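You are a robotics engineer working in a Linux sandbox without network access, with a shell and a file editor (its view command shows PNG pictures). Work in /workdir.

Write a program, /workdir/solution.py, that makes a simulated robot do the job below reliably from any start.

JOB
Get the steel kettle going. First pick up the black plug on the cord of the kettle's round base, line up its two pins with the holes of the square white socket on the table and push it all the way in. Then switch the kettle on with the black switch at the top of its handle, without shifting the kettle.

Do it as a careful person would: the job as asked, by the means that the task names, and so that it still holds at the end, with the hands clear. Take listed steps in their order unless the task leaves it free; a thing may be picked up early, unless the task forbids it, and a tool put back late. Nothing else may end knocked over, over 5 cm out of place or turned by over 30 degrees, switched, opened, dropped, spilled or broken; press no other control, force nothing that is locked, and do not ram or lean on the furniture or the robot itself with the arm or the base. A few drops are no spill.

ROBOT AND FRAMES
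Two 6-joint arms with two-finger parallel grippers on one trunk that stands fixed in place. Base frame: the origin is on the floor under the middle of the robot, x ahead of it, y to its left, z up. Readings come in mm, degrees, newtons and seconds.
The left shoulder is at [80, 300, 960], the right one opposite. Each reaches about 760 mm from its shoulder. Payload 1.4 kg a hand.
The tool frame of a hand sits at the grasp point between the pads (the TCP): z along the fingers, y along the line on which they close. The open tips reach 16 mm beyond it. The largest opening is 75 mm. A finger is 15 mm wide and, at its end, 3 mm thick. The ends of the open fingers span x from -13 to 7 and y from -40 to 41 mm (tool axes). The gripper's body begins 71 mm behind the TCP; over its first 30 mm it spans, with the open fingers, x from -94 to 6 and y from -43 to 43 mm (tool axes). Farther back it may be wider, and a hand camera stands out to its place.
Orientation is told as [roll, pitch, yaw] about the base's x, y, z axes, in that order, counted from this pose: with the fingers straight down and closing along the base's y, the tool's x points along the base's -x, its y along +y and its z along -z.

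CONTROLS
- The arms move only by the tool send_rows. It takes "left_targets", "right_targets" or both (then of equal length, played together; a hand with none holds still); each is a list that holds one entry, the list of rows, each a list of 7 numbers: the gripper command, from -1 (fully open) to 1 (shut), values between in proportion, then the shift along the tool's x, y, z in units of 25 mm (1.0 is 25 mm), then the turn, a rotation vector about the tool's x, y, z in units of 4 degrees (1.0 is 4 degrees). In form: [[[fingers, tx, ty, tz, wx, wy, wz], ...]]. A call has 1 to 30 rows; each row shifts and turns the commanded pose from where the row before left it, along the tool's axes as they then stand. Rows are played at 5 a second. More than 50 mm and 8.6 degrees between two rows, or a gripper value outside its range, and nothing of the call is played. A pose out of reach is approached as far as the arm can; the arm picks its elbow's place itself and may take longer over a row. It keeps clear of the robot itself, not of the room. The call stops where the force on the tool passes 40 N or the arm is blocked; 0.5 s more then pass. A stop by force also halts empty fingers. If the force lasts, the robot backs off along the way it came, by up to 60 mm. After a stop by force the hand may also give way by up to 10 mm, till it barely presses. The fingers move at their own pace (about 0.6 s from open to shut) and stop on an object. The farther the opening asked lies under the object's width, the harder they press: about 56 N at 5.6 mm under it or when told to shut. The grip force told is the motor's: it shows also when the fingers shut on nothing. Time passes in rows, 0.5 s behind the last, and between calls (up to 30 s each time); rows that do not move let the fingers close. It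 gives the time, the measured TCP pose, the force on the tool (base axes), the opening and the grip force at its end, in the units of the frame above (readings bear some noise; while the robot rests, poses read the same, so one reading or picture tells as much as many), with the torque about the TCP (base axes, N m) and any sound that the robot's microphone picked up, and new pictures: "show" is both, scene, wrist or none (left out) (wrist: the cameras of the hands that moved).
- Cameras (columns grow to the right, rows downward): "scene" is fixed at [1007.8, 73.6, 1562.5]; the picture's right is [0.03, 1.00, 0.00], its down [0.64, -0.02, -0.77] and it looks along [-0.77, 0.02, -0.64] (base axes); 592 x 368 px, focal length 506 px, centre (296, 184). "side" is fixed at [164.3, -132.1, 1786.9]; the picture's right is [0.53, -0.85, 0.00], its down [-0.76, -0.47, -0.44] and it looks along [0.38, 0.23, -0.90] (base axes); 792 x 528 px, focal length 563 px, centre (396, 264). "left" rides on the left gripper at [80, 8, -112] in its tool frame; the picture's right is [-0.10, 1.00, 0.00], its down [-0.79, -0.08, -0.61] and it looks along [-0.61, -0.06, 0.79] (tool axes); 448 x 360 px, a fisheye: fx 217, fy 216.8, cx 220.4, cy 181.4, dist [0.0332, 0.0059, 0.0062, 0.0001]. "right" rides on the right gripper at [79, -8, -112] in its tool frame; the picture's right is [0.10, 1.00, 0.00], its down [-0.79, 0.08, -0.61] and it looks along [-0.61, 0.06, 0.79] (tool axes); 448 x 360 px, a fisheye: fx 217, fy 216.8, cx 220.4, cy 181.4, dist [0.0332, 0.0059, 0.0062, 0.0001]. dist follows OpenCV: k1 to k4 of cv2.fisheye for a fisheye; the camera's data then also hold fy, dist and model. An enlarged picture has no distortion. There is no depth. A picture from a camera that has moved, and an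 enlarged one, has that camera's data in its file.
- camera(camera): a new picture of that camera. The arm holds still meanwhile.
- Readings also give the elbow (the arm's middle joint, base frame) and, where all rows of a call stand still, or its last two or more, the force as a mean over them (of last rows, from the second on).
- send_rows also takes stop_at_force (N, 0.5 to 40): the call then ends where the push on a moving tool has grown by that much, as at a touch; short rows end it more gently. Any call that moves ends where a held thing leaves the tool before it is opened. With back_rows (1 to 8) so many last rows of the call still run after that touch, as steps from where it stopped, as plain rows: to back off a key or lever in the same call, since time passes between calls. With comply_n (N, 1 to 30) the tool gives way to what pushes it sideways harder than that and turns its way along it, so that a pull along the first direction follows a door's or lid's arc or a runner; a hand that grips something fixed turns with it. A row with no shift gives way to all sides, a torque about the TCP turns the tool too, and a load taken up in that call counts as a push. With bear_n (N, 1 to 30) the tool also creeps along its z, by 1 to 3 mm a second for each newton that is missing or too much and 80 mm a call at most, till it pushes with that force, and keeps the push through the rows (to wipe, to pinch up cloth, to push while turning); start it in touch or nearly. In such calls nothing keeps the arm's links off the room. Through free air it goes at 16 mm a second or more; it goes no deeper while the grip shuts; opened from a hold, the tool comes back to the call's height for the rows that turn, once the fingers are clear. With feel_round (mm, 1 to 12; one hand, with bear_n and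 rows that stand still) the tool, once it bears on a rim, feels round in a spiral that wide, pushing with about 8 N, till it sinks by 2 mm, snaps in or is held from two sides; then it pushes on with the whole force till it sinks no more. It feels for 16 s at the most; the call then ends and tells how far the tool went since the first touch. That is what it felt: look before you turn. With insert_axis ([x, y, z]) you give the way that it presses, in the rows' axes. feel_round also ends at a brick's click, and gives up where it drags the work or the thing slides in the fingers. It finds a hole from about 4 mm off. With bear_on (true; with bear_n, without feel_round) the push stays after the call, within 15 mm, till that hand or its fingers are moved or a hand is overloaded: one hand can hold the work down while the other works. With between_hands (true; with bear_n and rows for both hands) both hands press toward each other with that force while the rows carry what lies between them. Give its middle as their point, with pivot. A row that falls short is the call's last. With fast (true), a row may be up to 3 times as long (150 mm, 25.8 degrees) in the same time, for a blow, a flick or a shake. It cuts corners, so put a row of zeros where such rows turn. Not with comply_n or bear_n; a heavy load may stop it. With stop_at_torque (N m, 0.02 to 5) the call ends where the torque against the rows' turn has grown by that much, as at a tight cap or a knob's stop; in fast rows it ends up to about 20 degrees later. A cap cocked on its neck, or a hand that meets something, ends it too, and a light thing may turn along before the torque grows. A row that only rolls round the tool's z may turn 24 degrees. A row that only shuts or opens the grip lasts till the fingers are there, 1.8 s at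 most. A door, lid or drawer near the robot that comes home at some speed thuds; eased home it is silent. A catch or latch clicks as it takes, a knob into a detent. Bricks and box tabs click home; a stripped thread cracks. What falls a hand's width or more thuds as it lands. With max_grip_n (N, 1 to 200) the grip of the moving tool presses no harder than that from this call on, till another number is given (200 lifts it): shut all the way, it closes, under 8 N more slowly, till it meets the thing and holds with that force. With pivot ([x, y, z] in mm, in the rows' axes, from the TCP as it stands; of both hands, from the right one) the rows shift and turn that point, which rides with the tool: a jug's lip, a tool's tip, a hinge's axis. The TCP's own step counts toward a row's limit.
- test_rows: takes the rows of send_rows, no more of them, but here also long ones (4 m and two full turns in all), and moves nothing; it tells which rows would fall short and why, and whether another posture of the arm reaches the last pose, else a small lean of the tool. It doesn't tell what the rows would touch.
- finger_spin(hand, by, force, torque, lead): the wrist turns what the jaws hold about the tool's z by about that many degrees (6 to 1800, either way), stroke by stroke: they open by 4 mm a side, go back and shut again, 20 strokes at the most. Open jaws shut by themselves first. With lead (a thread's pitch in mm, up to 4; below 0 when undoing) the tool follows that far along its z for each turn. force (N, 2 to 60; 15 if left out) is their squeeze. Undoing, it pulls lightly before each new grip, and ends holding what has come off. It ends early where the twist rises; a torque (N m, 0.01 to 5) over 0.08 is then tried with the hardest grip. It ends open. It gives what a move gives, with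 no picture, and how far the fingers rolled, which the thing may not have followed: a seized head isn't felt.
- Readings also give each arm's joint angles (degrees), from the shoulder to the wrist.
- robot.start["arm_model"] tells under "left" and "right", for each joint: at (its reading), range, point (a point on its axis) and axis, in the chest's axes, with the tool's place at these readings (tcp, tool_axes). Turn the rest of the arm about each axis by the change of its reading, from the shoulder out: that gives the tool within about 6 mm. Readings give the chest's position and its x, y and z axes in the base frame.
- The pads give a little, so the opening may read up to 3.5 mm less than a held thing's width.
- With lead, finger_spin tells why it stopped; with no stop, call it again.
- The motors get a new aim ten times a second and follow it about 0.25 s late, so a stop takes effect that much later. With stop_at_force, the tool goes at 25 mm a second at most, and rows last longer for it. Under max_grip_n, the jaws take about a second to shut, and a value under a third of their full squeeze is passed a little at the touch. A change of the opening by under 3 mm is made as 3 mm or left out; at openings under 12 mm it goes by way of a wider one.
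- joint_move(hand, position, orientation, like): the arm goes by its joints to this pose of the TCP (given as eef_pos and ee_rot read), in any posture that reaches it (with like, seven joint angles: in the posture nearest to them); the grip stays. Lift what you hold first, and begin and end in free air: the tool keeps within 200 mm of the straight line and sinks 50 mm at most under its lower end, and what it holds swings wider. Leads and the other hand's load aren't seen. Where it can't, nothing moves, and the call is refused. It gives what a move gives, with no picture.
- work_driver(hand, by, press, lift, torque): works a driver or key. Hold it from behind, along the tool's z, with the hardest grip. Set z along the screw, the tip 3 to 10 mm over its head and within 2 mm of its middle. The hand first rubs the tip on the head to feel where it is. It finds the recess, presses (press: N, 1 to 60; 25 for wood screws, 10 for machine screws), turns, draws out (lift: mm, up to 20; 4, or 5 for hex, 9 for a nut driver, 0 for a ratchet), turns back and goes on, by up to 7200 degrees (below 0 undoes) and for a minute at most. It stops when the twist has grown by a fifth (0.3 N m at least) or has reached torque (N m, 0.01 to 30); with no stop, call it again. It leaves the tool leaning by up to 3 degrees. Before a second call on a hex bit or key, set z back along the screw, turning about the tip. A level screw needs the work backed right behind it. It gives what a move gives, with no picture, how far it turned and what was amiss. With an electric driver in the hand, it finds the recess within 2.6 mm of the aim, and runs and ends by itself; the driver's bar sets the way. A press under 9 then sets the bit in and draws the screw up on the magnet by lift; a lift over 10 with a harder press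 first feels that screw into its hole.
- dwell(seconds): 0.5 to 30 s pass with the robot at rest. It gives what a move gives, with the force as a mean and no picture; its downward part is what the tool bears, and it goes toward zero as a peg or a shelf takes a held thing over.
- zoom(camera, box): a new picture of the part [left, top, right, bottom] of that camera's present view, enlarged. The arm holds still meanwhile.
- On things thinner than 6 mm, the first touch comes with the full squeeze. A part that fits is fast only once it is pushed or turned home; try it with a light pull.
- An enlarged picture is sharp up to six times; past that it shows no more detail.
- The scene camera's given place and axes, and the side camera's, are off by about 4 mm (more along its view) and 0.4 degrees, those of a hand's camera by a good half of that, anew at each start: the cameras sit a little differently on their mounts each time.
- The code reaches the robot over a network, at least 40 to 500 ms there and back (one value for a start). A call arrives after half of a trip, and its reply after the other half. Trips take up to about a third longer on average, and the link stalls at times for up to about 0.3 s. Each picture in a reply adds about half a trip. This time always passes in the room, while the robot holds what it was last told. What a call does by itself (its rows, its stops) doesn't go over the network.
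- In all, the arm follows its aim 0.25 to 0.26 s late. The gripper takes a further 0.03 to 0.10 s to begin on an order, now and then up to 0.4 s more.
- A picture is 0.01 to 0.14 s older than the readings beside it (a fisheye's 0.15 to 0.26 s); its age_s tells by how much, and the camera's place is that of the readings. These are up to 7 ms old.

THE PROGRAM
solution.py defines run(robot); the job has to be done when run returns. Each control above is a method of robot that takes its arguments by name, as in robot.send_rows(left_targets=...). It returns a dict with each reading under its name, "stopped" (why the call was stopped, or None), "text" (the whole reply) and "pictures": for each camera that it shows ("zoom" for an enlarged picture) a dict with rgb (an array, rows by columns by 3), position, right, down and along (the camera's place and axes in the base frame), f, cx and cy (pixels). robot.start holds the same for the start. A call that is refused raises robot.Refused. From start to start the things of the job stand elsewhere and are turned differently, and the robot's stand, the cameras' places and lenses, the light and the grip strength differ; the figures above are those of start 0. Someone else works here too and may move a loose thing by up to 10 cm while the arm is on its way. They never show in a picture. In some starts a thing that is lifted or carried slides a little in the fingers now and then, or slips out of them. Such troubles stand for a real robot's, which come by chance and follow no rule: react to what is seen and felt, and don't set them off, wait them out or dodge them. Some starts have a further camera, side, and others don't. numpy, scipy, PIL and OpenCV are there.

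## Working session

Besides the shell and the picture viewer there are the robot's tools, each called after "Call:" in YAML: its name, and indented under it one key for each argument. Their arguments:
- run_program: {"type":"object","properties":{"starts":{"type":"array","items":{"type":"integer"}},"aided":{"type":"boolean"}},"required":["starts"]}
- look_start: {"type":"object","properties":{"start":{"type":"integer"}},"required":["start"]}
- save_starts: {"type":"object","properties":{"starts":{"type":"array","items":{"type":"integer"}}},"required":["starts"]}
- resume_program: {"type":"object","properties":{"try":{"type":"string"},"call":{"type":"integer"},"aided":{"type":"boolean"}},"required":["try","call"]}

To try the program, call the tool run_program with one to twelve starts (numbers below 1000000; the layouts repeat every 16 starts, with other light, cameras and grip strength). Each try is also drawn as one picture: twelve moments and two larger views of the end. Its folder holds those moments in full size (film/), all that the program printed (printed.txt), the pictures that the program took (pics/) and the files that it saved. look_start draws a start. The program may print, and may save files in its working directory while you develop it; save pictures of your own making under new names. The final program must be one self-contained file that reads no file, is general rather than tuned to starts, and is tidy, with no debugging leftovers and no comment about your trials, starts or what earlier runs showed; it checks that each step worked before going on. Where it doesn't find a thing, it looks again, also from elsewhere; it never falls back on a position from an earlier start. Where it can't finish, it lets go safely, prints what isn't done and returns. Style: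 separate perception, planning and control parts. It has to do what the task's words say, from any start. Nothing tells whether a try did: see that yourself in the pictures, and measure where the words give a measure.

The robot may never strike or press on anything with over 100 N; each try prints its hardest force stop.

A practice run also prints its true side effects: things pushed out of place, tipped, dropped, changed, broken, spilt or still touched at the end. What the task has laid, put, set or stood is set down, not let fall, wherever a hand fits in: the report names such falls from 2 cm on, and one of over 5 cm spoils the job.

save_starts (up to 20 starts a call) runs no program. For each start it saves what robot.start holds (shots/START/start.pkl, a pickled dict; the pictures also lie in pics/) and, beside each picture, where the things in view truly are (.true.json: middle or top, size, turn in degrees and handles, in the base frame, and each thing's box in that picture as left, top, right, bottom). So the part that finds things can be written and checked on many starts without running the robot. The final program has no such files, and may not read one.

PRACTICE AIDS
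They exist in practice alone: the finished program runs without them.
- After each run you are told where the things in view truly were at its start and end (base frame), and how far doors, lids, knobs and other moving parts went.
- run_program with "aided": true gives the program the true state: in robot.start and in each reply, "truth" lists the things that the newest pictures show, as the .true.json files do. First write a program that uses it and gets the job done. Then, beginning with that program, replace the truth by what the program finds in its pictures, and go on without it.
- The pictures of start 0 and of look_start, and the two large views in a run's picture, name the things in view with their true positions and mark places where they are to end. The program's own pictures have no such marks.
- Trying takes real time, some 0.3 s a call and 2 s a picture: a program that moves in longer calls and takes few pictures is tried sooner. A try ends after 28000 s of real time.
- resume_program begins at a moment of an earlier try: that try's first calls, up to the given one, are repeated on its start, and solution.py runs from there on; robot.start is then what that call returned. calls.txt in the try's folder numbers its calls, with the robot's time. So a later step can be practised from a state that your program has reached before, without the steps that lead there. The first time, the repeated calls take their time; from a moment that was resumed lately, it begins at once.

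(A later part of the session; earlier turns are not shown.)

```bash
cd /workdir/dev; cat src/28_plug.py src/40_plan.py src/42_grasp.py
```

```text
# ---- The plug. Its frame: origin in the body's middle, x along the pins' line, pins down, cord toward -y.

PLUG_HALF = np.array([18.0, 20.0, 12.0])
PIN_LENGTH = 19.0
PIN_TIPS = HOLES - (PLUG_HALF[2] + PIN_LENGTH) * UP
PLUG_BODY = rounded_box(PLUG_HALF - 0.2, 6.1)  # blur eats a little into a dark thing's outline
PLUG_SLEEVE = np.r_[circle(5.4, 16, -20), circle(5.4, 16, -34)][:, [0, 2, 1]] + 2.4 * UP


def silhouette_scores(edges, T, shifts):
    """How well the plug's silhouette lies on edges, for the pose T moved by each of the shifts."""
    view = edges.view
    points, normals, _ = outline(view, T, [PLUG_BODY, PLUG_SLEEVE], 3 * view.scale(T[:3, 3]))
    return edges.support(view.project(apply(T, points) + shifts[:, None]), normals).mean(1)


def blackness(view, places):
    """1 where the view is dark and hardly tinted round a place, falling to 0 where it isn't."""
    tones = sample(view.tones(2), view.project(places[:, None] + circle(8, 8)))
    bright, tint = np.median(tones[..., 0], axis=1), np.linalg.norm(np.median(tones[..., 1:], axis=1), axis=1)
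    return np.clip((190 - bright) / 40, 0, 1) * np.clip((0.6 - tint / bright) / 0.2, 0, 1)


def spot_plugs(view, cells, reach, turns):
    """For each cell and turn, the pose within a level reach that looks most like the plug: poses and scores."""
    scale = view.scale(cells.mean(0))
    edges, shifts = Edges(view, 0.7 * scale, 0.65 * scale, faint=0.04), level_grid(reach, 2)
    poses, best = [], []
    for cell in cells:
        black = blackness(view, cell + shifts)
        for rotation in turns:
            scores = silhouette_scores(edges, pose(rotation, cell), shifts) * black
            poses.append(pose(rotation, cell + shifts[scores.argmax()]))
            best.append(scores.max())
    return np.array(poses), np.array(best)


class PlugFitter:
    """Fits the plug's silhouette in one enlarged view.

    Only sharp edges count: grain, shadows and highlights are soft.
    """

    def __init__(self, view, near):
        self.view, self.scale = view, view.scale(near)
        self.tones = view.tones(max(0.22 * self.scale, 0.8))
        self.random = np.random.default_rng(0)

    def strips(self, T, reach):
        """Across each outline point: the offsets (mm), how edge-like each is, and the point's shift with the pose."""
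        view, scale = self.view, self.scale
        points, normals, _ = outline(view, T, [PLUG_BODY, PLUG_SLEEVE], 1.6 * scale)
        pixels = view.project(apply(T, points))
        along = normals[:, ::-1] * (scale, -scale)
        rows = [profiles(self.tones, pixels + t * along, normals, reach * scale) for t in np.linspace(-1.5, 1.5, 5)]
        values = np.mean([row[1] for row in rows], axis=0)
        slope = 2 * scale * np.gradient(values, axis=1)
        slope -= ndimage.median_filter(slope, (1, int(5 * scale) | 1, 1), mode="mirror")
        steps = np.linalg.norm(slope, axis=-1) / values[..., :1].mean(1)
        strongest = ndimage.maximum_filter1d(steps, int(3 * scale) | 1, axis=1)
        edginess = steps ** 2 / (strongest ** 2 + 0.04 ** 2) * view.shows(pixels, 3)[:, None]
        moves = [((view.project(apply(T @ motion(0.01 * e), points)) - pixels) * normals).sum(1) for e in np.eye(6)]
        return rows[0][0] / scale, edginess, np.array(moves) / (0.01 * scale)

    def fit(self, guess, spread):
        """The best pose within about spread (shift, turn) of a guess, and the share of its outline on edges."""
        spread = np.array(spread, float)
        mean, shape = np.zeros(6), np.diag(spread ** 2)
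        for reach, blurs in ((7, (0.9, 0.8, 0.7, 0.5)), (3, (0.5, 0.35, 0.25)), (2, (0.15, 0.1, 0.1))):
            centre = mean
            offsets, edginess, moves = self.strips(guess @ motion(centre), reach)
            step = offsets[1] - offsets[0]
            for blur in blurs:
                table = ndimage.gaussian_filter1d(ndimage.maximum_filter1d(edginess, int(blur / step) | 1), blur / step)
                table[:, [0, -1]] = 0
                trials = self.random.multivariate_normal(mean, shape, 800)
                at = np.clip(np.rint(((trials - centre) @ moves - offsets[0]) / step), 0, len(offsets) - 1).astype(int)
                scores = table[np.arange(len(table)), at].mean(1) - 0.002 * ((trials / spread) ** 2).sum(1)
                best = trials[np.argsort(-scores)[:30]]
                mean, shape = best.mean(0), 1.5 * np.cov(best.T)
        T = guess @ motion(mean)
        offsets, edginess, _ = self.strips(T, 2)
        return T, edginess[:, np.abs(offsets) < 0.4].max(1).mean() - 0.002 * ((mean / spread) ** 2).sum()

    def best_fit(self, guesses, spread):
        return max((self.fit(guess, spread) for guess in guesses), key=lambda fit: fit[1])


UPRIGHT = [turn(angle * UP) for angle in range(0, 360, 10)]
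GOOD_FIT = 0.75


def recognise_plug(view, place):
    """The pose that fits best for a plug near a place, turned any way, and its score."""
    poses, scores = spot_plugs(view, place[None], 16, UPRIGHT)
    guesses = poses[best_apart(poses[:, :3, 1], scores, 0.4, 6)]
    return PlugFitter(view, place).best_fit(guesses, (2.5, 2.5, 3, 4, 3, 5))


def refit_plug(view, guess, spread):
    """Like recognise_plug, for a plug whose pose is about known; it may have tipped about the pins' line."""
    guesses = [guess @ pose(turn([angle, 0, 0])) for angle in (-16, -8, 0, 8, 16)]
    return PlugFitter(view, guess[:3, 3]).best_fit(guesses, spread)


# ======================================================================================
# Planning
# ======================================================================================

SHELF = (np.array([30.0, 0, 819]), np.array([124.0, 425, 33]))  # the trunk's shelf: middle, half size
GAZE = turn([25, 0, 0]) @ UP  # a line of sight of the hand camera that passes the fingers
FINGER_TIP = 16.0  # how far the tips reach beyond the TCP


def ball_row(a, b, radius, count):
    return np.c_[np.linspace(a, b, count), np.full(count, radius)]


def hand_balls(opening):
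    """Balls (x, y, z, radius in the tool frame) round the gripper's body, camera and upper fingers."""
    balls = [ball_row((-44, 0, -110), (-44, 0, -190), 35, 4), ball_row((0, 0, -127), (65, 0, -127), 15, 4),
             [(88, 0, -124, 27), (-92, 0, -100, 24)]]
    for side in (-1, 1):
        y = side * opening / 2
        balls += [ball_row((-90, 28 * side, -80), (-5, 28 * side, -80), 20, 4),
                  ball_row((-88, y + 22 * side, -60), (-2, y + 22 * side, -60), 18, 5),
                  ball_row((-45, y + 9 * side, -36), (-2, y + 9 * side, -36), 14, 3)]
    return np.concatenate(balls)


def finger_balls(opening):
    """Balls round the fingers' ends."""
    balls = []
    for side in (-1, 1):
        y = side * opening / 2
        balls += [(-3, y + 2 * side, 9, 7), (-12, y + 3 * side, -2, 8), (1, y + 3 * side, -2, 8),
                  (-22, y + 6 * side, -17, 11), (-2, y + 6 * side, -17, 11)]
    return np.array(balls, float)


def box_distance(points, middle, half):
    beyond = np.abs(points - middle) - half
    return np.linalg.norm(np.maximum(beyond, 0), axis=-1) + np.minimum(beyond.max(-1), 0)


def straight(kinematics, start, goal, margin=0.0):
    """Postures along the straight way between two tool poses, or None if it leaves the reach."""
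    step = motion_vector(inverse(start) @ goal)
    count = int(max(np.linalg.norm(step[:3]) / 15, np.linalg.norm(step[3:]) / 5)) + 1
    postures = [kinematics.joints(start @ motion(step * k / count), margin) for k in range(1, count + 1)]
    return None if any(q is None for q in postures) else np.array(postures)


class Obstacles:
    """What the arm has to keep off: the trunk's shelf, the idle hand, the socket and the kettle."""

    def __init__(self, idle_hand):
        self.boxes = [SHELF, (np.array(idle_hand) + (-10, 0, 190), np.array([110.0, 85, 210]))]
        self.socket = self.kettle = None

    def distance(self, points):
        gaps = [box_distance(points, *box) for box in self.boxes]
        if self.socket is not None:
            gaps.append(box_distance(apply(inverse(self.socket), points), (0, 0, -19), (44, 44, 19)))
        if self.kettle is not None:
            gaps.append(self.kettle_distance(points))
        return np.min(gaps, axis=0)

    def kettle_distance(self, points):
        local = apply(inverse(self.kettle), points)
        out = np.hypot(local[..., 0], local[..., 1]) - np.interp(local[..., 2], *KETTLE_PROFILE)
        over = local[..., 2] - KETTLE_HEIGHT
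        body = np.where(over > 0, np.hypot(np.maximum(out, 0), over), 0.95 * out)
        return np.min([body, box_distance(local, (90, 0, 128), (44, 17, 83)),
                       box_distance(local, (-68, 0, 178), (23, 16, 22))], axis=0)


class Planner:
    """Collision checks and joint-space paths for one arm. Postures here are true joint angles."""

    def __init__(self, kinematics, obstacles):
        self.kinematics, self.obstacles = kinematics, obstacles
        self.floor = -np.inf  # free moves stay above this height, clear of things that aren't modelled
        _, shoulder, elbow, hinge = kinematics.points[:4]
        wrist = kinematics.home_wrist
        self.link_balls = {
            1: ball_row((shoulder + elbow) / 2, elbow, 42, 4),
            2: ball_row(elbow + 60 * UP, hinge, 42, 7),
            3: np.r_[ball_row(hinge, hinge + (45, 0, -25), 44, 2), ball_row(wrist, wrist + (72, 0, 0), 42, 3)]}

    def gaps(self, postures, opening, floor):
        """For each posture the least gap of the arm and hand, and that of the fingers' ends."""
        links = self.kinematics.links(np.atleast_2d(postures))
        tool = links[-1] @ self.kinematics.home_tool

        def gap(frames, balls):
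            middles = np.einsum("nij,bj->nbi", frames[:, :3, :3], balls[:, :3]) + frames[:, None, :3, 3]
            return (np.minimum(self.obstacles.distance(middles), middles[..., 2] - floor) - balls[:, 3]).min(1)

        arm = [gap(links[i], balls) for i, balls in self.link_balls.items()]
        return np.min(arm + [gap(tool, hand_balls(opening))], axis=0), gap(tool, finger_balls(opening))

    def clearance(self, postures, opening=75):
        return np.minimum(*self.gaps(postures, opening, self.floor))

    def passable(self, a, b, opening, gap):
        """Whether the straight joint move keeps the gap; near its ends it need only be as clear as they are."""
        count = int(np.abs(b - a).max() / 1.5) + 3
        clear = self.clearance(np.linspace(a, b, count), opening)
        steps = np.arange(count)
        return np.all(clear >= np.minimum(gap, np.minimum(clear[0] + steps, clear[-1] + steps[::-1]) - 2))

    def raised(self, q):
        """Postures above a posture, some of them leaned further to stay within reach."""
        T = self.kinematics.tool(q)
        outward = unit((T[:3, 3] - self.kinematics.points[0]) * (1, 1, 0))
        for height, (back, lean) in itertools.product((50, 120, 200, 290), ((0, 0), (0, 25), (70, 0))):
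            R = turn(lean * np.cross(outward, UP)) @ T[:3, :3]
            above = self.kinematics.joints(pose(R, T[:3, 3] + height * UP - back * outward), JOINT_MARGIN)
            if above is not None:
                yield above

    def path(self, start, goal, opening=75, gap=30):
        """The shortest clear chain of postures from start to goal, or None."""
        if self.passable(start, goal, opening, gap):
            return [start, goal]
        extra = [p for t in (0, 0.33, 0.67, 1) for p in self.raised(start + t * (goal - start))]
        nodes = [start, goal] + [p for p in extra if self.clearance(p, opening)[0] > gap]
        queue, done = [(0.0, [0])], set()
        while queue:
            queue.sort(key=lambda entry: entry[0] + self.effort(nodes[entry[1][-1]], goal))
            cost, chain = queue.pop(0)
            last = chain[-1]
            if last in done or (last and not self.passable(nodes[chain[-2]], nodes[last], opening, gap)):
                continue
            if last == 1:
                return [nodes[i] for i in chain]
            done.add(last)
            queue += [(cost + self.effort(nodes[last], nodes[i]) + 5, chain + [i])
                      for i in range(len(nodes)) if i not in done]
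        return None

    def viewpoint(self, mount, point, distance, swing, lean, sideways=0):
        """A clear posture whose camera sees a point past the fingers, or None.

        swing turns the hand away from the arm's own direction to the point.
        """
        yaw = heading(point - self.kinematics.points[0]) + swing
        R = hand_pose(point, yaw, lean, sideways)[:3, :3]
        camera = point - distance * R @ mount[:3, :3] @ GAZE
        q = self.kinematics.joints(pose(R, camera - R @ mount[:3, 3]), JOINT_MARGIN)
        if q is None or self.clearance(q)[0] < 25:
            return None
        sight = np.linspace(point + 40 * unit(camera - point), camera, 20)
        return q if self.obstacles.distance(sight).min() > 12 else None

    @staticmethod
    def effort(a, b):
        return np.linalg.norm((b - a) * (1.5, 1.5, 1, 0.6, 0.6, 0.4))


FINGER = np.array([[7.0, -24], [7, FINGER_TIP], [-5, FINGER_TIP], [-41, -24]])  # its outline in the tool's x and z
PAD = np.array([-1.0, 0, 9.5])  # the middle of where the pads grip, in the tool frame
SLEEVE_ROOM = 7.8  # what a finger keeps from the sleeve's axis
GRASP_OPENING = 64.0
BEST_LEAN = 25.0
APPROACH = 50.0  # how far above its grasp the hand starts
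STANDING = PLUG_HALF[2] + PIN_LENGTH  # the height of the plug's middle when it stands on its pins
CARRY_HEIGHT = STANDING + 28  # of the plug's middle over the socket

# Ways to grip the plug: the hand's turns about the pins, the width between the pads, and how much less safe it is.
Grip = collections.namedtuple("Grip", "yaws width handicap")
SIDES, CORNERS, ENDS = Grip((0, 180), 36, 0), Grip((-131, -49, 49, 131), 50, 15), Grip((-90, 90), 40, 30)
Grasp = collections.namedtuple("Grasp", "grip hold ready")


def hold_pose(grip, yaw, lean):
    """The tool in the plug's frame. Across the ends the pads move aside till they clear the cord's sleeve."""
    for aside in sorted(np.arange(-25, 25.1, 0.5), key=abs):
        hold = hand_pose((aside, 0, 0), 90 + yaw, lean) @ pose(position=-PAD)
        sleeve = apply(inverse(hold), PLUG_SLEEVE.mean(0))
        if grip is not ENDS or outside_hull(FINGER, sleeve[::2]) > SLEEVE_ROOM:
            return hold


class GraspPlanner:
    """Chooses how to take the plug and how to carry it."""

    def __init__(self, planner):
        self.planner, self.kinematics, self.obstacles = planner, planner.kinematics, planner.obstacles

    def seat(self):
        """The plug's pose when it is right in. Of the two ways round, the one with the cord toward the kettle."""
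        socket = self.obstacles.socket
        beyond = apply(inverse(socket), self.obstacles.kettle[:3, 3])[1] > 0
        return socket @ pose(turn(180 * beyond * UP), PLUG_HALF[2] * UP)

    def rests(self):
        """Poses on the table between socket and kettle, where the cord will lie anyway."""
        seat, kettle = self.seat(), self.obstacles.kettle[:3, 3]
        place = (2 * seat[:3, 3] + kettle) / 3
        place = np.r_[place[:2] - 45 * unit(place[:2]), kettle[2] + STANDING]
        return [pose(turn(angle * UP) @ seat[:3, :3], place) for angle in sorted(range(-90, 91, 6), key=abs)]

    def through(self, tools, opening):
        """The postures along a chain of tool poses, and how much room they leave."""
        legs = [straight(self.kinematics, a, b, JOINT_MARGIN) for a, b in zip(tools, tools[1:])]
        if any(leg is None for leg in legs):
            return None, -np.inf
        postures = np.concatenate(legs)
        hand, fingers = self.planner.gaps(postures, opening, self.obstacles.kettle[2, 3])
        return postures, min(hand.min(), fingers.min() + 8)

    def carry(self, tool, hold, goal):
        """The roomiest way to lift the held plug and bring it over a goal: the postures and their room."""
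        level = self.obstacles.socket[2, 3] + CARRY_HEIGHT
        start, end = (shifted(T, (level - T[2, 3]) * UP) for T in (tool @ inverse(hold), goal))
        step = motion_vector(inverse(start) @ end)
        halfways = [start @ motion(step * np.repeat(shares, 3)) for shares in ((0.5, 0.5), (0.4, 0.1), (0.3, 0.7))]
        ways = [self.through([tool, start @ hold, T @ hold, end @ hold], 2 * PLUG_HALF[0]) for T in halfways]
        postures, room = max(ways, key=lambda way: min(way[1], 25))
        return postures, min(room, self.room_at(goal @ hold))

    def room_at(self, tool):
        """The room that the opened hand has in coming straight down to a pose."""
        return self.through([shifted(tool, APPROACH * UP), tool], GRASP_OPENING)[1]

    def best_grasp(self, plug, goal, ready):
        """The safest grasp that has room to bring the plug to a goal, or None."""
        rated = []
        for grip in (SIDES, CORNERS, ENDS):
            for yaw, lean in itertools.product(grip.yaws, range(-40, 46, 4)):
                hold = hold_pose(grip, yaw, lean)
                room = min(self.room_at(plug @ hold), self.room_at(goal @ hold))
                if room > 6:
                    room = min(room, self.carry(plug @ hold, hold, goal)[1])
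                if room > 6:
                    rated.append((min(room, 18) - 0.3 * abs(lean - BEST_LEAN) - grip.handicap, Grasp(grip, hold, ready), yaw, lean, room))
        self.rated = rated  # DEV
        return max(rated, key=lambda entry: entry[0])[1] if rated else None

    def choose(self, plug):
        """A grasp that is ready for plugging in; failing that, one to turn the plug and set it down again."""
        return self.best_grasp(plug, self.seat(), True)
```

```bash
cd /workdir/dev; cat src/60_control.py src/70_scout.py
```

```text
# ======================================================================================
# Control
# ======================================================================================

JOINT_MARGIN = 9.0  # degrees kept from the joint limits, more than the readings can be off
JOINT_FRICTION = np.array([0.1, 0.6, 0.2, 0.2, 0.3, 0.22])  # how far a moving joint trails its aim
JOINT_STIFFNESS = np.array([80.0, 80, 80, 10, 10, 10])  # N m per radian
MOST_SAG = np.array([3.0, 3, 3, 8, 8, 3])  # an aim makes up for no more than this
ROW_UNITS = np.array([25.0, 25, 25, 4, 4, 4])
WIDE_OPEN = 75.0


class Failure(Exception):
    """A step of the job could not be done."""


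class Arm:
    """One arm. Its joints hang on springs: aim is the posture, as read, that the motors are told to hold."""

    def __init__(self, robot, side):
        self.robot, self.side = robot, side
        self.kinematics = Kinematics(robot.start, side)
        self.sounds = ""
        self.read(robot.start)
        self.aim = self.joints.copy()
        self.sag = np.zeros(6)  # how far steady loads keep the joints from their aims
        self.way = np.zeros(6)  # the way each joint last moved, from -1 to 1
        self.grip = -1.0
        self.lens = View(robot.start["pictures"][side])
        self.read_mount = inverse(self.kinematics.tool(self.joints)) @ self.lens.pose
        self.calibration = Calibration(self.kinematics, self.read_mount)

    def call(self, control, **arguments):
        try:
            return getattr(self.robot, control)(**arguments)
        except self.robot.Refused as refusal:
            raise Failure(f"{control} was refused: {refusal}") from None

    def read(self, reply):
        R = Rotation.from_euler("xyz", reply[self.side + "_ee_rot"], degrees=True).as_matrix()
        solved = self.kinematics.joints(pose(R @ FINGERS_DOWN, reply[self.side + "_eef_pos"]), -5)
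        coarse = np.delete(reply[self.side + "_joint angles"], 2)
        self.joints = coarse if solved is None or np.abs(solved - coarse).max() > 1 else solved
        self.opening = reply[self.side + "_opening"]
        self.force = np.array(reply[self.side + "_force"])
        self.sounds += str(reply.get("heard") or "")

    @property
    def posture(self):
        """The true joint angles, as far as they are known."""
        return self.calibration.true_joints(self.joints)

    @property
    def tool(self):
        return self.kinematics.tool(self.posture)

    # ---- Moving

    def play(self, aims):
        """Send a row for each aim, and more where a step is long. A stop by the robot is a Failure."""
        chain = [self.aim]
        for aim in np.clip(aims, self.kinematics.limits[:, 0] + 1, self.kinematics.limits[:, 1] - 1):
            step = motion_vector(inverse(self.kinematics.tool(chain[-1])) @ self.kinematics.tool(aim))
            count = int(max(np.linalg.norm(step[:3]) / 35, np.linalg.norm(step[3:]) / 6.5)) + 1
            chain += list(np.linspace(chain[-1], aim, count + 1)[1:])
        for first in range(0, len(chain) - 1, 30):
            part = np.array(chain[first:first + 31])
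            tools = self.kinematics.tool(part)
            rows = [[self.grip, *(motion_vector(inverse(a) @ b) / ROW_UNITS).tolist()] for a, b in zip(tools, tools[1:])]
            reply = self.call("send_rows", **{self.side + "_targets": [rows]})
            self.read(reply)
            self.aim = part[-1]
            if reply["stopped"] or "out of reach" in reply["text"]:
                self.aim, self.sag, self.way = self.joints.copy(), np.zeros(6), np.zeros(6)
                raise Failure(reply["stopped"] or "a pose was out of reach")

    def follow(self, postures, speed=120, learn=1.0):
        """Go through true postures at about speed mm/s, aiming past them by the sag and the friction.

        learn is the share of the remaining miss that is then put down to sag.
        """
        corners = self.calibration.read_joints(np.array([self.posture, *postures]))
        dense = np.concatenate([np.linspace(a, b, 25) for a, b in zip(corners, corners[1:])])
        tools = self.kinematics.tool(dense)
        turns = Rotation.from_matrix(tools[:, :3, :3])
        steps = np.maximum(np.linalg.norm(np.diff(tools[:, :3, 3], axis=0), axis=1),
                           5 * np.degrees((turns[:-1].inv() * turns[1:]).magnitude()))
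        run = np.r_[0, np.cumsum(steps + 1e-9)]
        count = int(np.ceil(run[-1] / (speed / 5))) + 2
        pace = np.minimum(1, np.minimum(np.arange(count) + 1, count - np.arange(count)) / 3)
        marks = np.r_[0, np.cumsum(pace)] / pace.sum() * run[-1]
        rows = np.array([np.interp(marks, run, joint) for joint in dense.T]).T
        aims = []
        for before, joints in zip(rows, rows[1:]):
            self.way = np.clip(self.way + (joints - before) / 0.12, -1, 1)
            aims.append(joints + self.sag + self.way * JOINT_FRICTION)
        self.play(aims)
        self.sag = np.clip(self.sag + learn * (rows[-1] - self.joints), -MOST_SAG, MOST_SAG)

    def move(self, T, speed=50, learn=1.0):
        """Go straight to a tool pose."""
        postures = straight(self.kinematics, self.tool, T)
        if postures is None:
            raise Failure("a straight move is out of reach")
        self.follow(postures, speed, learn)

    def settle(self, T, tolerance=1.0, tries=5):
        """Close in on a nearby tool pose; returns the distance that is left."""
        for _ in range(tries):
            off = motion_vector(inverse(self.tool) @ T)
            if np.linalg.norm(off[:3]) < tolerance and np.linalg.norm(off[3:]) < tolerance:
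                break
            self.move(T, 30, learn=0.5)
        return np.linalg.norm(T[:3, 3] - self.tool[:3, 3])

    def press(self, force, point, about=None):
        """Push with a force at a point, by aiming past the tool pose about (the present one if left out)."""
        posture = self.posture if about is None else self.kinematics.joints(about)
        if posture is None:
            raise Failure("a push is out of reach")
        torques = self.kinematics.jacobian(posture, point)[:3].T @ force / 1000
        slack = self.calibration.read_joints(posture) + self.sag + self.way * JOINT_FRICTION
        self.play(np.linspace(self.aim, slack + np.degrees(torques / JOINT_STIFFNESS), 6)[1:])

    def relax(self):
        """Stop pushing. The arm springs back meanwhile, so this takes a few goes."""
        self.way = np.zeros(6)
        for _ in range(3):
            self.press(np.zeros(3), self.tool[:3, 3])

    def set_opening(self, opening):
        self.grip = 1 - 2 * opening / WIDE_OPEN
        self.play([self.aim] * 3)

    # ---- Looking

    def place(self, view):
        """Give a hand camera's view its calibrated pose."""
        solved = self.kinematics.joints(view.pose @ inverse(self.read_mount), -5)
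        view.joints = self.joints if solved is None else solved
        view.pose = self.calibration.camera(view.joints)
        return view

    def picture(self):
        return self.place(View(self.call("camera", camera=self.side)["pictures"][self.side]))

    def close_up(self, point, radius):
        """An enlarged view of a ball round a point."""
        camera = self.calibration.camera(self.joints)
        middle = np.clip(self.lens.project(point, camera), 0, self.lens.size)
        half = max(self.lens.focal[0] * np.arctan2(radius, np.linalg.norm(point - camera[:3, 3])), 12)
        box = [int(v) for v in np.r_[np.maximum(middle - half, 0), np.minimum(middle + half + 1, self.lens.size)]]
        return self.place(View(self.call("zoom", camera=self.side, box=box)["pictures"]["zoom"]))


# ======================================================================================
# The job
# ======================================================================================

LOOKOUT_HEIGHT = 1030.0  # of the TCP while the table is still unknown
LOOKOUT_FLOOR = 965.0
WORK_HEIGHT = 760.0  # only a first guess; the holes' spacing gives the socket's real height

# Stances of the camera: distance, swing, lean and sideways lean.
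FAR_STANCES = [(440, 0, 30), (470, 0, 40), (450, 25, 30), (450, -25, 30), (460, 0, 30, 20), (460, 0, 30, -20)]
NEAR_STANCES = [(220, 0, 30), (220, 0, 45), (220, 40, 35), (220, -40, 35), (220, 0, 35, 25), (220, 0, 35, -25)]
KETTLE_STANCES = [(260, 0, 25), (260, -35, 28), (260, 35, 28), (300, 15, 40), (300, -15, 15)]
SEARCH_STANCES = [(330, 0, 10), (330, 0, 20), (330, 40, 15), (400, 0, 20), (400, 40, 20), (400, 0, 30)]


class Scout:
    """Carries the hand camera about to find and measure the socket, the kettle and the plug."""

    def __init__(self, arm, planner):
        self.arm, self.planner, self.things = arm, planner, planner.obstacles
        self.foot = arm.kinematics.points[0] * (1, 1, 0)

    def go(self, posture):
        """Move to a posture by a clear path; False if there is none."""
        path = None if posture is None else self.planner.path(self.arm.posture, posture, self.arm.opening)
        if path is not None:
            self.arm.follow(path[1:], 150)
        elif posture is not None: print('no path', posture)  # DEV
        return path is not None

    def rise(self):
        """Lift the hand from its starting pose, leaning it as it nears the top of its reach."""
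        start = self.arm.tool
        self.arm.move(shifted(start, 22 * UP), 40)
        self.arm.move(hand_pose(start[:3, 3] + 70 * UP, 0, 12), 60)
        self.arm.move(hand_pose(np.r_[start[:2, 3], LOOKOUT_HEIGHT - 10], 0, 25), 100)

    def panorama(self, height):
        """Wide views from high up, each with the places at a height that it shows within reach."""
        self.planner.floor = LOOKOUT_FLOOR
        around = level_grid(700, 8)
        places = self.foot + height * UP + around[(around[:, 0] > 90) & (np.linalg.norm(around, axis=1) < 700)]
        for (reach, lean), yaw in itertools.product(((290, 30), (350, 24), (250, 38)), (0, -35, -65, 35, 70)):
            T = hand_pose(self.foot + reach * direction(yaw) + LOOKOUT_HEIGHT * UP, yaw, lean)
            if self.go(self.arm.kinematics.joints(T, JOINT_MARGIN)):
                view = self.arm.picture()
                yield view, places[view.shows(view.project(places), 8)]

    def close_ups(self, point, radius, stances):
        """Enlarged views of a point from those of the stances that the arm can take."""
        for stance in stances:
            if self.go(self.planner.viewpoint(self.arm.calibration.mount, point, *stance)):
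                yield self.arm.close_up(point, radius)

    # ---- The socket

    def find_socket(self):
        TAG[0] = 'survey'  # DEV
        for wide, places in self.panorama(WORK_HEIGHT):
            for place in white_patches(wide, places):
                view = self.arm.close_up(place, 100)
                socket = measure_socket(view, pose(position=place), yaw_known=False)
                if socket is not None:
                    self.arm.calibration.add(view, socket)
                    return
        raise Failure("the socket was not found")

    def calibrate(self, stances):
        TAG[0] = 'calib'  # DEV
        calibration = self.arm.calibration
        for view in self.close_ups(calibration.socket[:3, 3] - 10 * UP, 90, stances):
            socket = measure_socket(view, calibration.socket)
            if socket is not None:
                calibration.add(view, socket)
        self.things.socket = calibration.socket
        print('calibrated', len(calibration.sightings), calibration.offsets, calibration.socket[:3, 3]); EXTRA.update(offsets=calibration.offsets, mount=calibration.mount, S=calibration.socket)  # DEV

    # ---- The kettle

    def find_kettle(self):
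        """Measure the kettle where it was last seen, or else search the table for it."""
        TAG[0] = 'kettle'  # DEV
        table = self.things.socket[2, 3] - SOCKET_HEIGHT
        last = [] if self.things.kettle is None else [np.r_[self.things.kettle[:2, 3], table]]
        spotted = (places[lid_scores(view, places).argmax()] for view, places in self.panorama(table))
        for place in itertools.chain(last, spotted):
            kettle = self.measure_kettle(place)
            if kettle is not None:
                self.things.kettle, self.planner.floor = kettle, table + 75
                return
        raise Failure("the kettle was not found")

    def measure_kettle(self, place):
        """The pose of the kettle near a place, from its lid and the sign on its switch; None if it isn't there."""
        around = level_grid(114, 1)
        around = around[np.abs(np.linalg.norm(around, axis=1) - SWITCH_MARK[0]) < 14] + SWITCH_MARK[2] * UP
        places, lids, sightings = place + level_grid(40, 2), [], []
        for view in self.close_ups(place + KETTLE_HEIGHT * UP, 140, KETTLE_STANCES):
            scores = lid_scores(view, places)
            lid = places[scores.argmax()]
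            pixel = find_mark(view, lid + around) if scores.max() > 0.12 else None
            print('   lid', round(scores.max(), 2), lid, pixel)  # DEV
            if pixel is not None:
                lids.append(lid)
                sightings.append((view, pixel))
            for three in itertools.combinations(sightings, 3):
                mark, miss = triangulate(three)
                print('   mark', mark, miss)  # DEV
                if miss < 4:
                    rotation = turn(heading(mark - np.median(lids, axis=0)) * UP)
                    return pose(rotation, mark - rotation @ SWITCH_MARK)
        return None

    # ---- The plug

    def find_plug(self, last):
        """Search for the plug, beginning where it last was, and measure its pose."""
        TAG[0] = 'plug'  # DEV
        for place in self.spot_plug(last):
            plug = self.measure_plug(place)
            if plug is not None:
                return plug
        raise Failure("the plug was not found")

    def spot_plug(self, last):
        """Places that look like the plug, tile by tile over the table within the cord's reach."""
        socket, kettle = self.things.socket[:3, 3], self.things.kettle[:3, 3]
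        first = 0.42 * (socket + kettle) if last is None else last
        first = np.r_[first[:2], socket[2] - SOCKET_HEIGHT + STANDING]
        for tile in first + np.array(sorted(level_grid(700, 140), key=np.linalg.norm)):
            if np.linalg.norm(tile - kettle) > 520:
                continue
            TAG[0] = 'tile'  # DEV
            for view in itertools.islice(self.close_ups(tile, 125, SEARCH_STANCES), 1):
                poses, scores = spot_plugs(view, tile + level_grid(100, 50), 24, UPRIGHT)
                for place in poses[best_apart(poses[:, :3, 3], scores, 30, 3), :3, 3]:
                    plug, score = recognise_plug(self.arm.close_up(place, 60), place)
                    print('   tile', tile, 'candidate', place, round(score, 2))  # DEV
                    if score > GOOD_FIT:
                        TAG[0] = 'plug'  # DEV
                        yield plug[:3, 3]

    def measure_plug(self, place):
        """The pose of the plug near a place, once two views agree on it; None if none do."""
        found = []
        for swing in (0, 45, -45, 85, -85):
            stances = [(220, swing, 15), (240, swing, 25), (300, swing, 15), (380, swing, 20)]
            for view in itertools.islice(self.close_ups(place, 60, stances), 1):
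                plug, score = recognise_plug(view, place)
                show('plug', view, plug, score)  # DEV
                if score < GOOD_FIT:
                    continue
                for other in found:
                    apart = motion_vector(inverse(other) @ plug)
                    if np.linalg.norm(apart[:3]) < 12 and np.linalg.norm(apart[3:]) < 12:
                        return other @ motion(apart / 2)
                found.append(plug)
        return None
```

```bash
cd /workdir/dev; cat src/72_plugger.py src/74_switch.py
```

```text
FREE_SPREAD = (3, 3, 3, 5, 3, 4)  # how far a loose plug may be from its last measure
HELD_SPREAD = (1.5, 3, 3, 5, 0.6, 0.6)  # the pads leave a held plug less freedom
SEATED = 2.0  # a plug that seems to stand less proud than this is right in
ENTERED = 3.5  # pins that seem to reach this far under the socket's face are in the holes


class Plugger:
    """Picks the plug up and pushes it into the socket."""

    def __init__(self, arm, scout):
        self.arm, self.scout, self.things = arm, scout, scout.things
        self.grasps = GraspPlanner(scout.planner)
        self.hold = None  # the tool's pose in the plug's frame, while the plug is held
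        self.last = None  # where the plug last was
        self.offset = None  # the plug's pose in the frame of its seat, when last seen at the socket

    def plug_in(self):
        for _ in range(12):
            try:
                plug = self.inspect() if self.entered() else self.scout.find_plug(self.last)
                self.last = plug[:3, 3]
                if self.seated():
                    return
                self.advance(plug)
            except Failure as failure:
                print(f"Trying again: {failure}.")
                self.let_go()
        raise Failure("the plug did not go in")

    def advance(self, plug):
        """Take the plug and get as far with it as this grasp allows."""
        grasp = self.grasps.choose(plug)
        if grasp is None:
            raise Failure("the plug lies where the hand can't take it")
        print('grasp', grasp.ready, 'lean', round(angle_between(grasp.hold[:3, 2], -UP)))  # DEV
        self.take(plug, grasp.hold)
        if grasp.ready:
            if not self.entered():
                self.carry([self.grasps.seat()])
                self.find_holes()
            self.push_home()
        self.let_go()

    # ---- Keeping track of the plug

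    @property
    def held(self):
        return self.arm.tool @ inverse(self.hold)

    def gripping(self):
        return self.hold is not None and abs(self.arm.opening - 2 * PLUG_HALF[0]) < 3.5

    def check_grip(self):
        if not self.gripping():
            raise Failure("the fingers don't have the plug")

    def pins(self):
        """Where the pins' ends were last seen, counted from the mouths of the holes."""
        return apply(self.offset, PIN_TIPS.mean(0)) + PLUG_HALF[2] * UP

    def entered(self):
        return self.offset is not None and self.pins()[2] < -ENTERED and np.hypot(*self.pins()[:2]) < 5

    def seated(self):
        return self.entered() and self.offset[2, 3] < SEATED

    def refit(self, guess, spread, view=None):
        view = view or self.arm.close_up(guess[:3, 3], 50)
        plug, score = refit_plug(view, guess, spread)
        show('refit', view, plug, score, guess)  # DEV
        if score < GOOD_FIT:
            raise Failure("the plug isn't where it should be")
        return plug

    def sight(self):
        """Measure plug and socket in one picture, so that the arm's errors cancel. Returns the plug's pose."""
        socket = self.things.socket
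        view = self.arm.close_up(socket[:3, 3] + 10 * UP, 78)
        seen = refit_socket(view, socket)
        if seen is None:
            raise Failure("the socket isn't where it should be")
        seat = seen @ inverse(socket) @ self.grasps.seat()
        if self.hold is None:
            plug = self.refit(seat @ self.offset, FREE_SPREAD, view)
        else:
            self.check_grip()
            plug = self.refit(self.held, HELD_SPREAD, view)
            self.hold = inverse(plug) @ self.arm.tool
        self.offset = inverse(seat) @ plug
        print('   sight', self.pins().round(1), turn_vector(self.offset[:3, :3]).round(1), 'F', self.arm.force.round())  # DEV
        return plug

    def inspect(self):
        """Look at the plug that was left in the socket; search for it if it is no longer there."""
        TAG[0] = 'free'  # DEV
        try:
            return self.sight()
        except Failure:
            self.offset = None
            return self.scout.find_plug(self.last)

    # ---- Taking, carrying and letting go

    def take(self, plug, hold):
        TAG[0] = 'take'  # DEV
        arm = self.arm
        arm.set_opening(GRASP_OPENING)
        above = shifted(plug @ hold, APPROACH * UP)
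        if not self.scout.go(arm.kinematics.joints(above)):
            raise Failure("there is no way to the plug")
        arm.settle(above, 4)
        for height in (22, 0):
            plug = self.refit(plug, FREE_SPREAD)
            arm.move(shifted(plug @ hold, height * UP), 40, learn=0.5)
        for _ in range(3):
            plug = self.refit(plug, FREE_SPREAD)
            miss = plug[:3, 3] - apply(arm.tool, PAD)
            if np.linalg.norm(miss) < 2.5:
                break
            arm.move(shifted(arm.tool, miss), 30, learn=0.5)
        arm.set_opening(0)
        self.hold = inverse(self.refit(plug, FREE_SPREAD)) @ arm.tool
        self.check_grip()
        print('held', arm.opening, motion_vector(hold @ inverse(self.hold)).round(1))  # DEV

    def carry(self, goals):
        """Carry the plug to above the first of the goals that there is room for, and return that goal."""
        TAG[0] = 'carry'  # DEV
        for goal in goals:
            postures, room = self.grasps.carry(self.arm.tool, self.hold, goal)
            if room > 0:
                self.arm.follow(postures, 60)
                self.check_grip()
                self.hold = inverse(self.refit(self.held, HELD_SPREAD)) @ self.arm.tool
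                print('carried', round(heading(-goal[:3, 1])), 'lean', round(angle_between(self.hold[:3, 2], -UP)), 'pad', apply(self.hold, PAD).round(1), 'sag', self.arm.sag.round(1))  # DEV
                return goal
        raise Failure("there is no room to carry the plug")

    def set_down(self):
        rest = self.carry(self.grasps.rests())
        TAG[0] = 'down'  # DEV
        self.arm.move(shifted(rest, 15 * UP) @ self.hold, 40)
        self.arm.move(shifted(rest, -2 * UP) @ self.hold, 20, learn=0)

    def let_go(self):
        """Free the hand. A held plug is first set down on the table, unless it stands in the socket."""
        if self.gripping() and not self.entered():
            try:
                self.set_down()
            except Failure as failure:
                print(f"While setting the plug down: {failure}.")
        if self.hold is not None:
            self.last, self.hold = self.held[:3, 3], None
        self.arm.relax()
        self.arm.set_opening(GRASP_OPENING)
        self.arm.move(shifted(self.arm.tool, APPROACH * UP), 40)

    # ---- Plugging in

    def find_holes(self):
        """Dab the pins on the socket, each time making up for the last miss, till they sink into the holes."""
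        TAG[0] = 'peck'  # DEV
        arm, seat = self.arm, self.grasps.seat()
        arm.move(shifted(seat, (PIN_LENGTH + 15) * UP) @ self.hold, 30)
        touch = self.sight() @ inverse(self.offset) @ pose(position=PIN_LENGTH * UP) @ self.hold
        for _ in range(25):
            arm.move(shifted(touch, 7 * UP), 30, learn=0)
            arm.move(shifted(touch, -3 * UP), 20, learn=0)
            print('peck')  # DEV
            self.sight()
            if not self.entered() and self.pins()[2] < 0.5 and np.hypot(*self.pins()[:2]) < 2.2:
                arm.press(-5 * UP, self.held[:3, 3])
                self.sight()
            if self.entered():
                return
            miss = np.r_[0.7 * self.pins()[:2], max(self.pins()[2], 0)]
            touch = shifted(touch, -seat[:3, :3] @ miss)
            if np.linalg.norm(turn_vector(self.offset[:3, :3])) > 2.5:
                touch = self.righted(touch)
        raise Failure("the pins don't find the holes")

    def righted(self, tool):
        """A tool pose turned so as to undo the plug's tilt, about where the pins meet the socket's face."""
        pivot = pose(position=-(self.offset[2, 3] + PLUG_HALF[2]) * UP)
        return tool @ inverse(self.hold) @ pivot @ pose(self.offset[:3, :3].T) @ inverse(pivot) @ self.hold

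    def push_home(self):
        """Push harder and harder, keeping the plug upright, till it snaps in."""
        TAG[0] = 'push'  # DEV
        arm = self.arm
        arm.sounds = ""
        for force in (6, 9, 12, 16, 20, 24, 28, 31, 33):
            arm.press(-force * UP, self.held[:3, 3], self.righted(arm.tool))
            print('push', force, arm.sounds)  # DEV
            self.sight()
            if self.seated() and "snap" in arm.sounds:
                break


SHUT_TIP = np.array([2.0, 0, FINGER_TIP])  # what touches first when the shut fingers lean forward


class Switcher:
    """Presses the kettle's switch down with the shut fingers."""

    def __init__(self, arm, scout):
        self.arm, self.scout, self.things = arm, scout, scout.things

    def switch_on(self):
        for _ in range(4):
            self.arm.set_opening(WIDE_OPEN)
            self.scout.find_kettle()
            try:
                self.press()
            except Failure as failure:
                print(f"Trying again: {failure}.")
            self.arm.relax()
            self.arm.move(shifted(self.arm.tool, 35 * UP), 40)
            self.arm.set_opening(WIDE_OPEN)
            if self.lamp_lit():
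                return
        raise Failure("the kettle's lamp does not light up")

    def lamp_lit(self):
        TAG[0] = 'lamp'  # DEV
        kettle = self.things.kettle
        views = self.scout.close_ups(apply(kettle, PILOT_LAMP), 70, KETTLE_STANCES[:3])
        return any(lamp_is_lit(view, kettle) for view in views)

    def press(self):
        TAG[0] = 'switch'  # DEV
        arm, kettle = self.arm, self.things.kettle
        touch = hand_pose(apply(kettle, SWITCH_MARK + (5, 0, 0)), heading(kettle[:3, 0]) + 20, 25) @ pose(position=-SHUT_TIP)
        if not self.scout.go(arm.kinematics.joints(shifted(touch, 40 * UP))):
            raise Failure("there is no way to the switch")
        arm.set_opening(0)
        mark = apply(kettle, SWITCH_MARK)
        for height in (20, 10, 6):
            view = arm.close_up(mark, 50)
            pixel = find_mark(view, mark + level_grid(12, 0.5))
            if pixel is None:
                raise Failure("the switch isn't where it should be")
            ray = view.rays(pixel)
            shift = view.position + ray * (ray @ (mark - view.position)) - mark
            print('   mark shift', shift)  # DEV
            mark, touch = mark + shift, shifted(touch, shift)
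            arm.settle(shifted(touch, height * UP), 1.5)
        arm.move(touch, 12, learn=0)
        way = -unit(UP + 0.15 * kettle[:3, 0])
        for force in (2, 2, 3, 4, 5, 7, 9, 11, 14, 17, 20, 24, 28):
            arm.press(force * way, apply(arm.tool, SHUT_TIP))
            view = arm.close_up(mark, 60)
            print('press', force, arm.tool[:3, 3] - touch[:3, 3], arm.force, truth('kettle switch'))  # DEV
            if lamp_is_lit(view, kettle) or touch[2, 3] - arm.tool[2, 3] > SWITCH_TRAVEL + 4 + 0.5 * force:
                return


def run(robot):
    arm = Arm(robot, "left")
    scout = Scout(arm, Planner(arm.kinematics, Obstacles(robot.start["right_eef_pos"])))
    undone = "the plug is not in the socket and the kettle is not switched on"
    try:
        scout.rise()
        scout.find_socket()
        scout.calibrate(FAR_STANCES)
        scout.find_kettle()
        scout.calibrate(NEAR_STANCES)
        scout.find_kettle()
        Plugger(arm, scout).plug_in()
        undone = "the plug is in, but the kettle is not switched on"
        Switcher(arm, scout).switch_on()
        print("The plug is in and the kettle's lamp is lit.")
    except Failure as failure:
        print(f"Not done: {undone} ({failure}).")
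```

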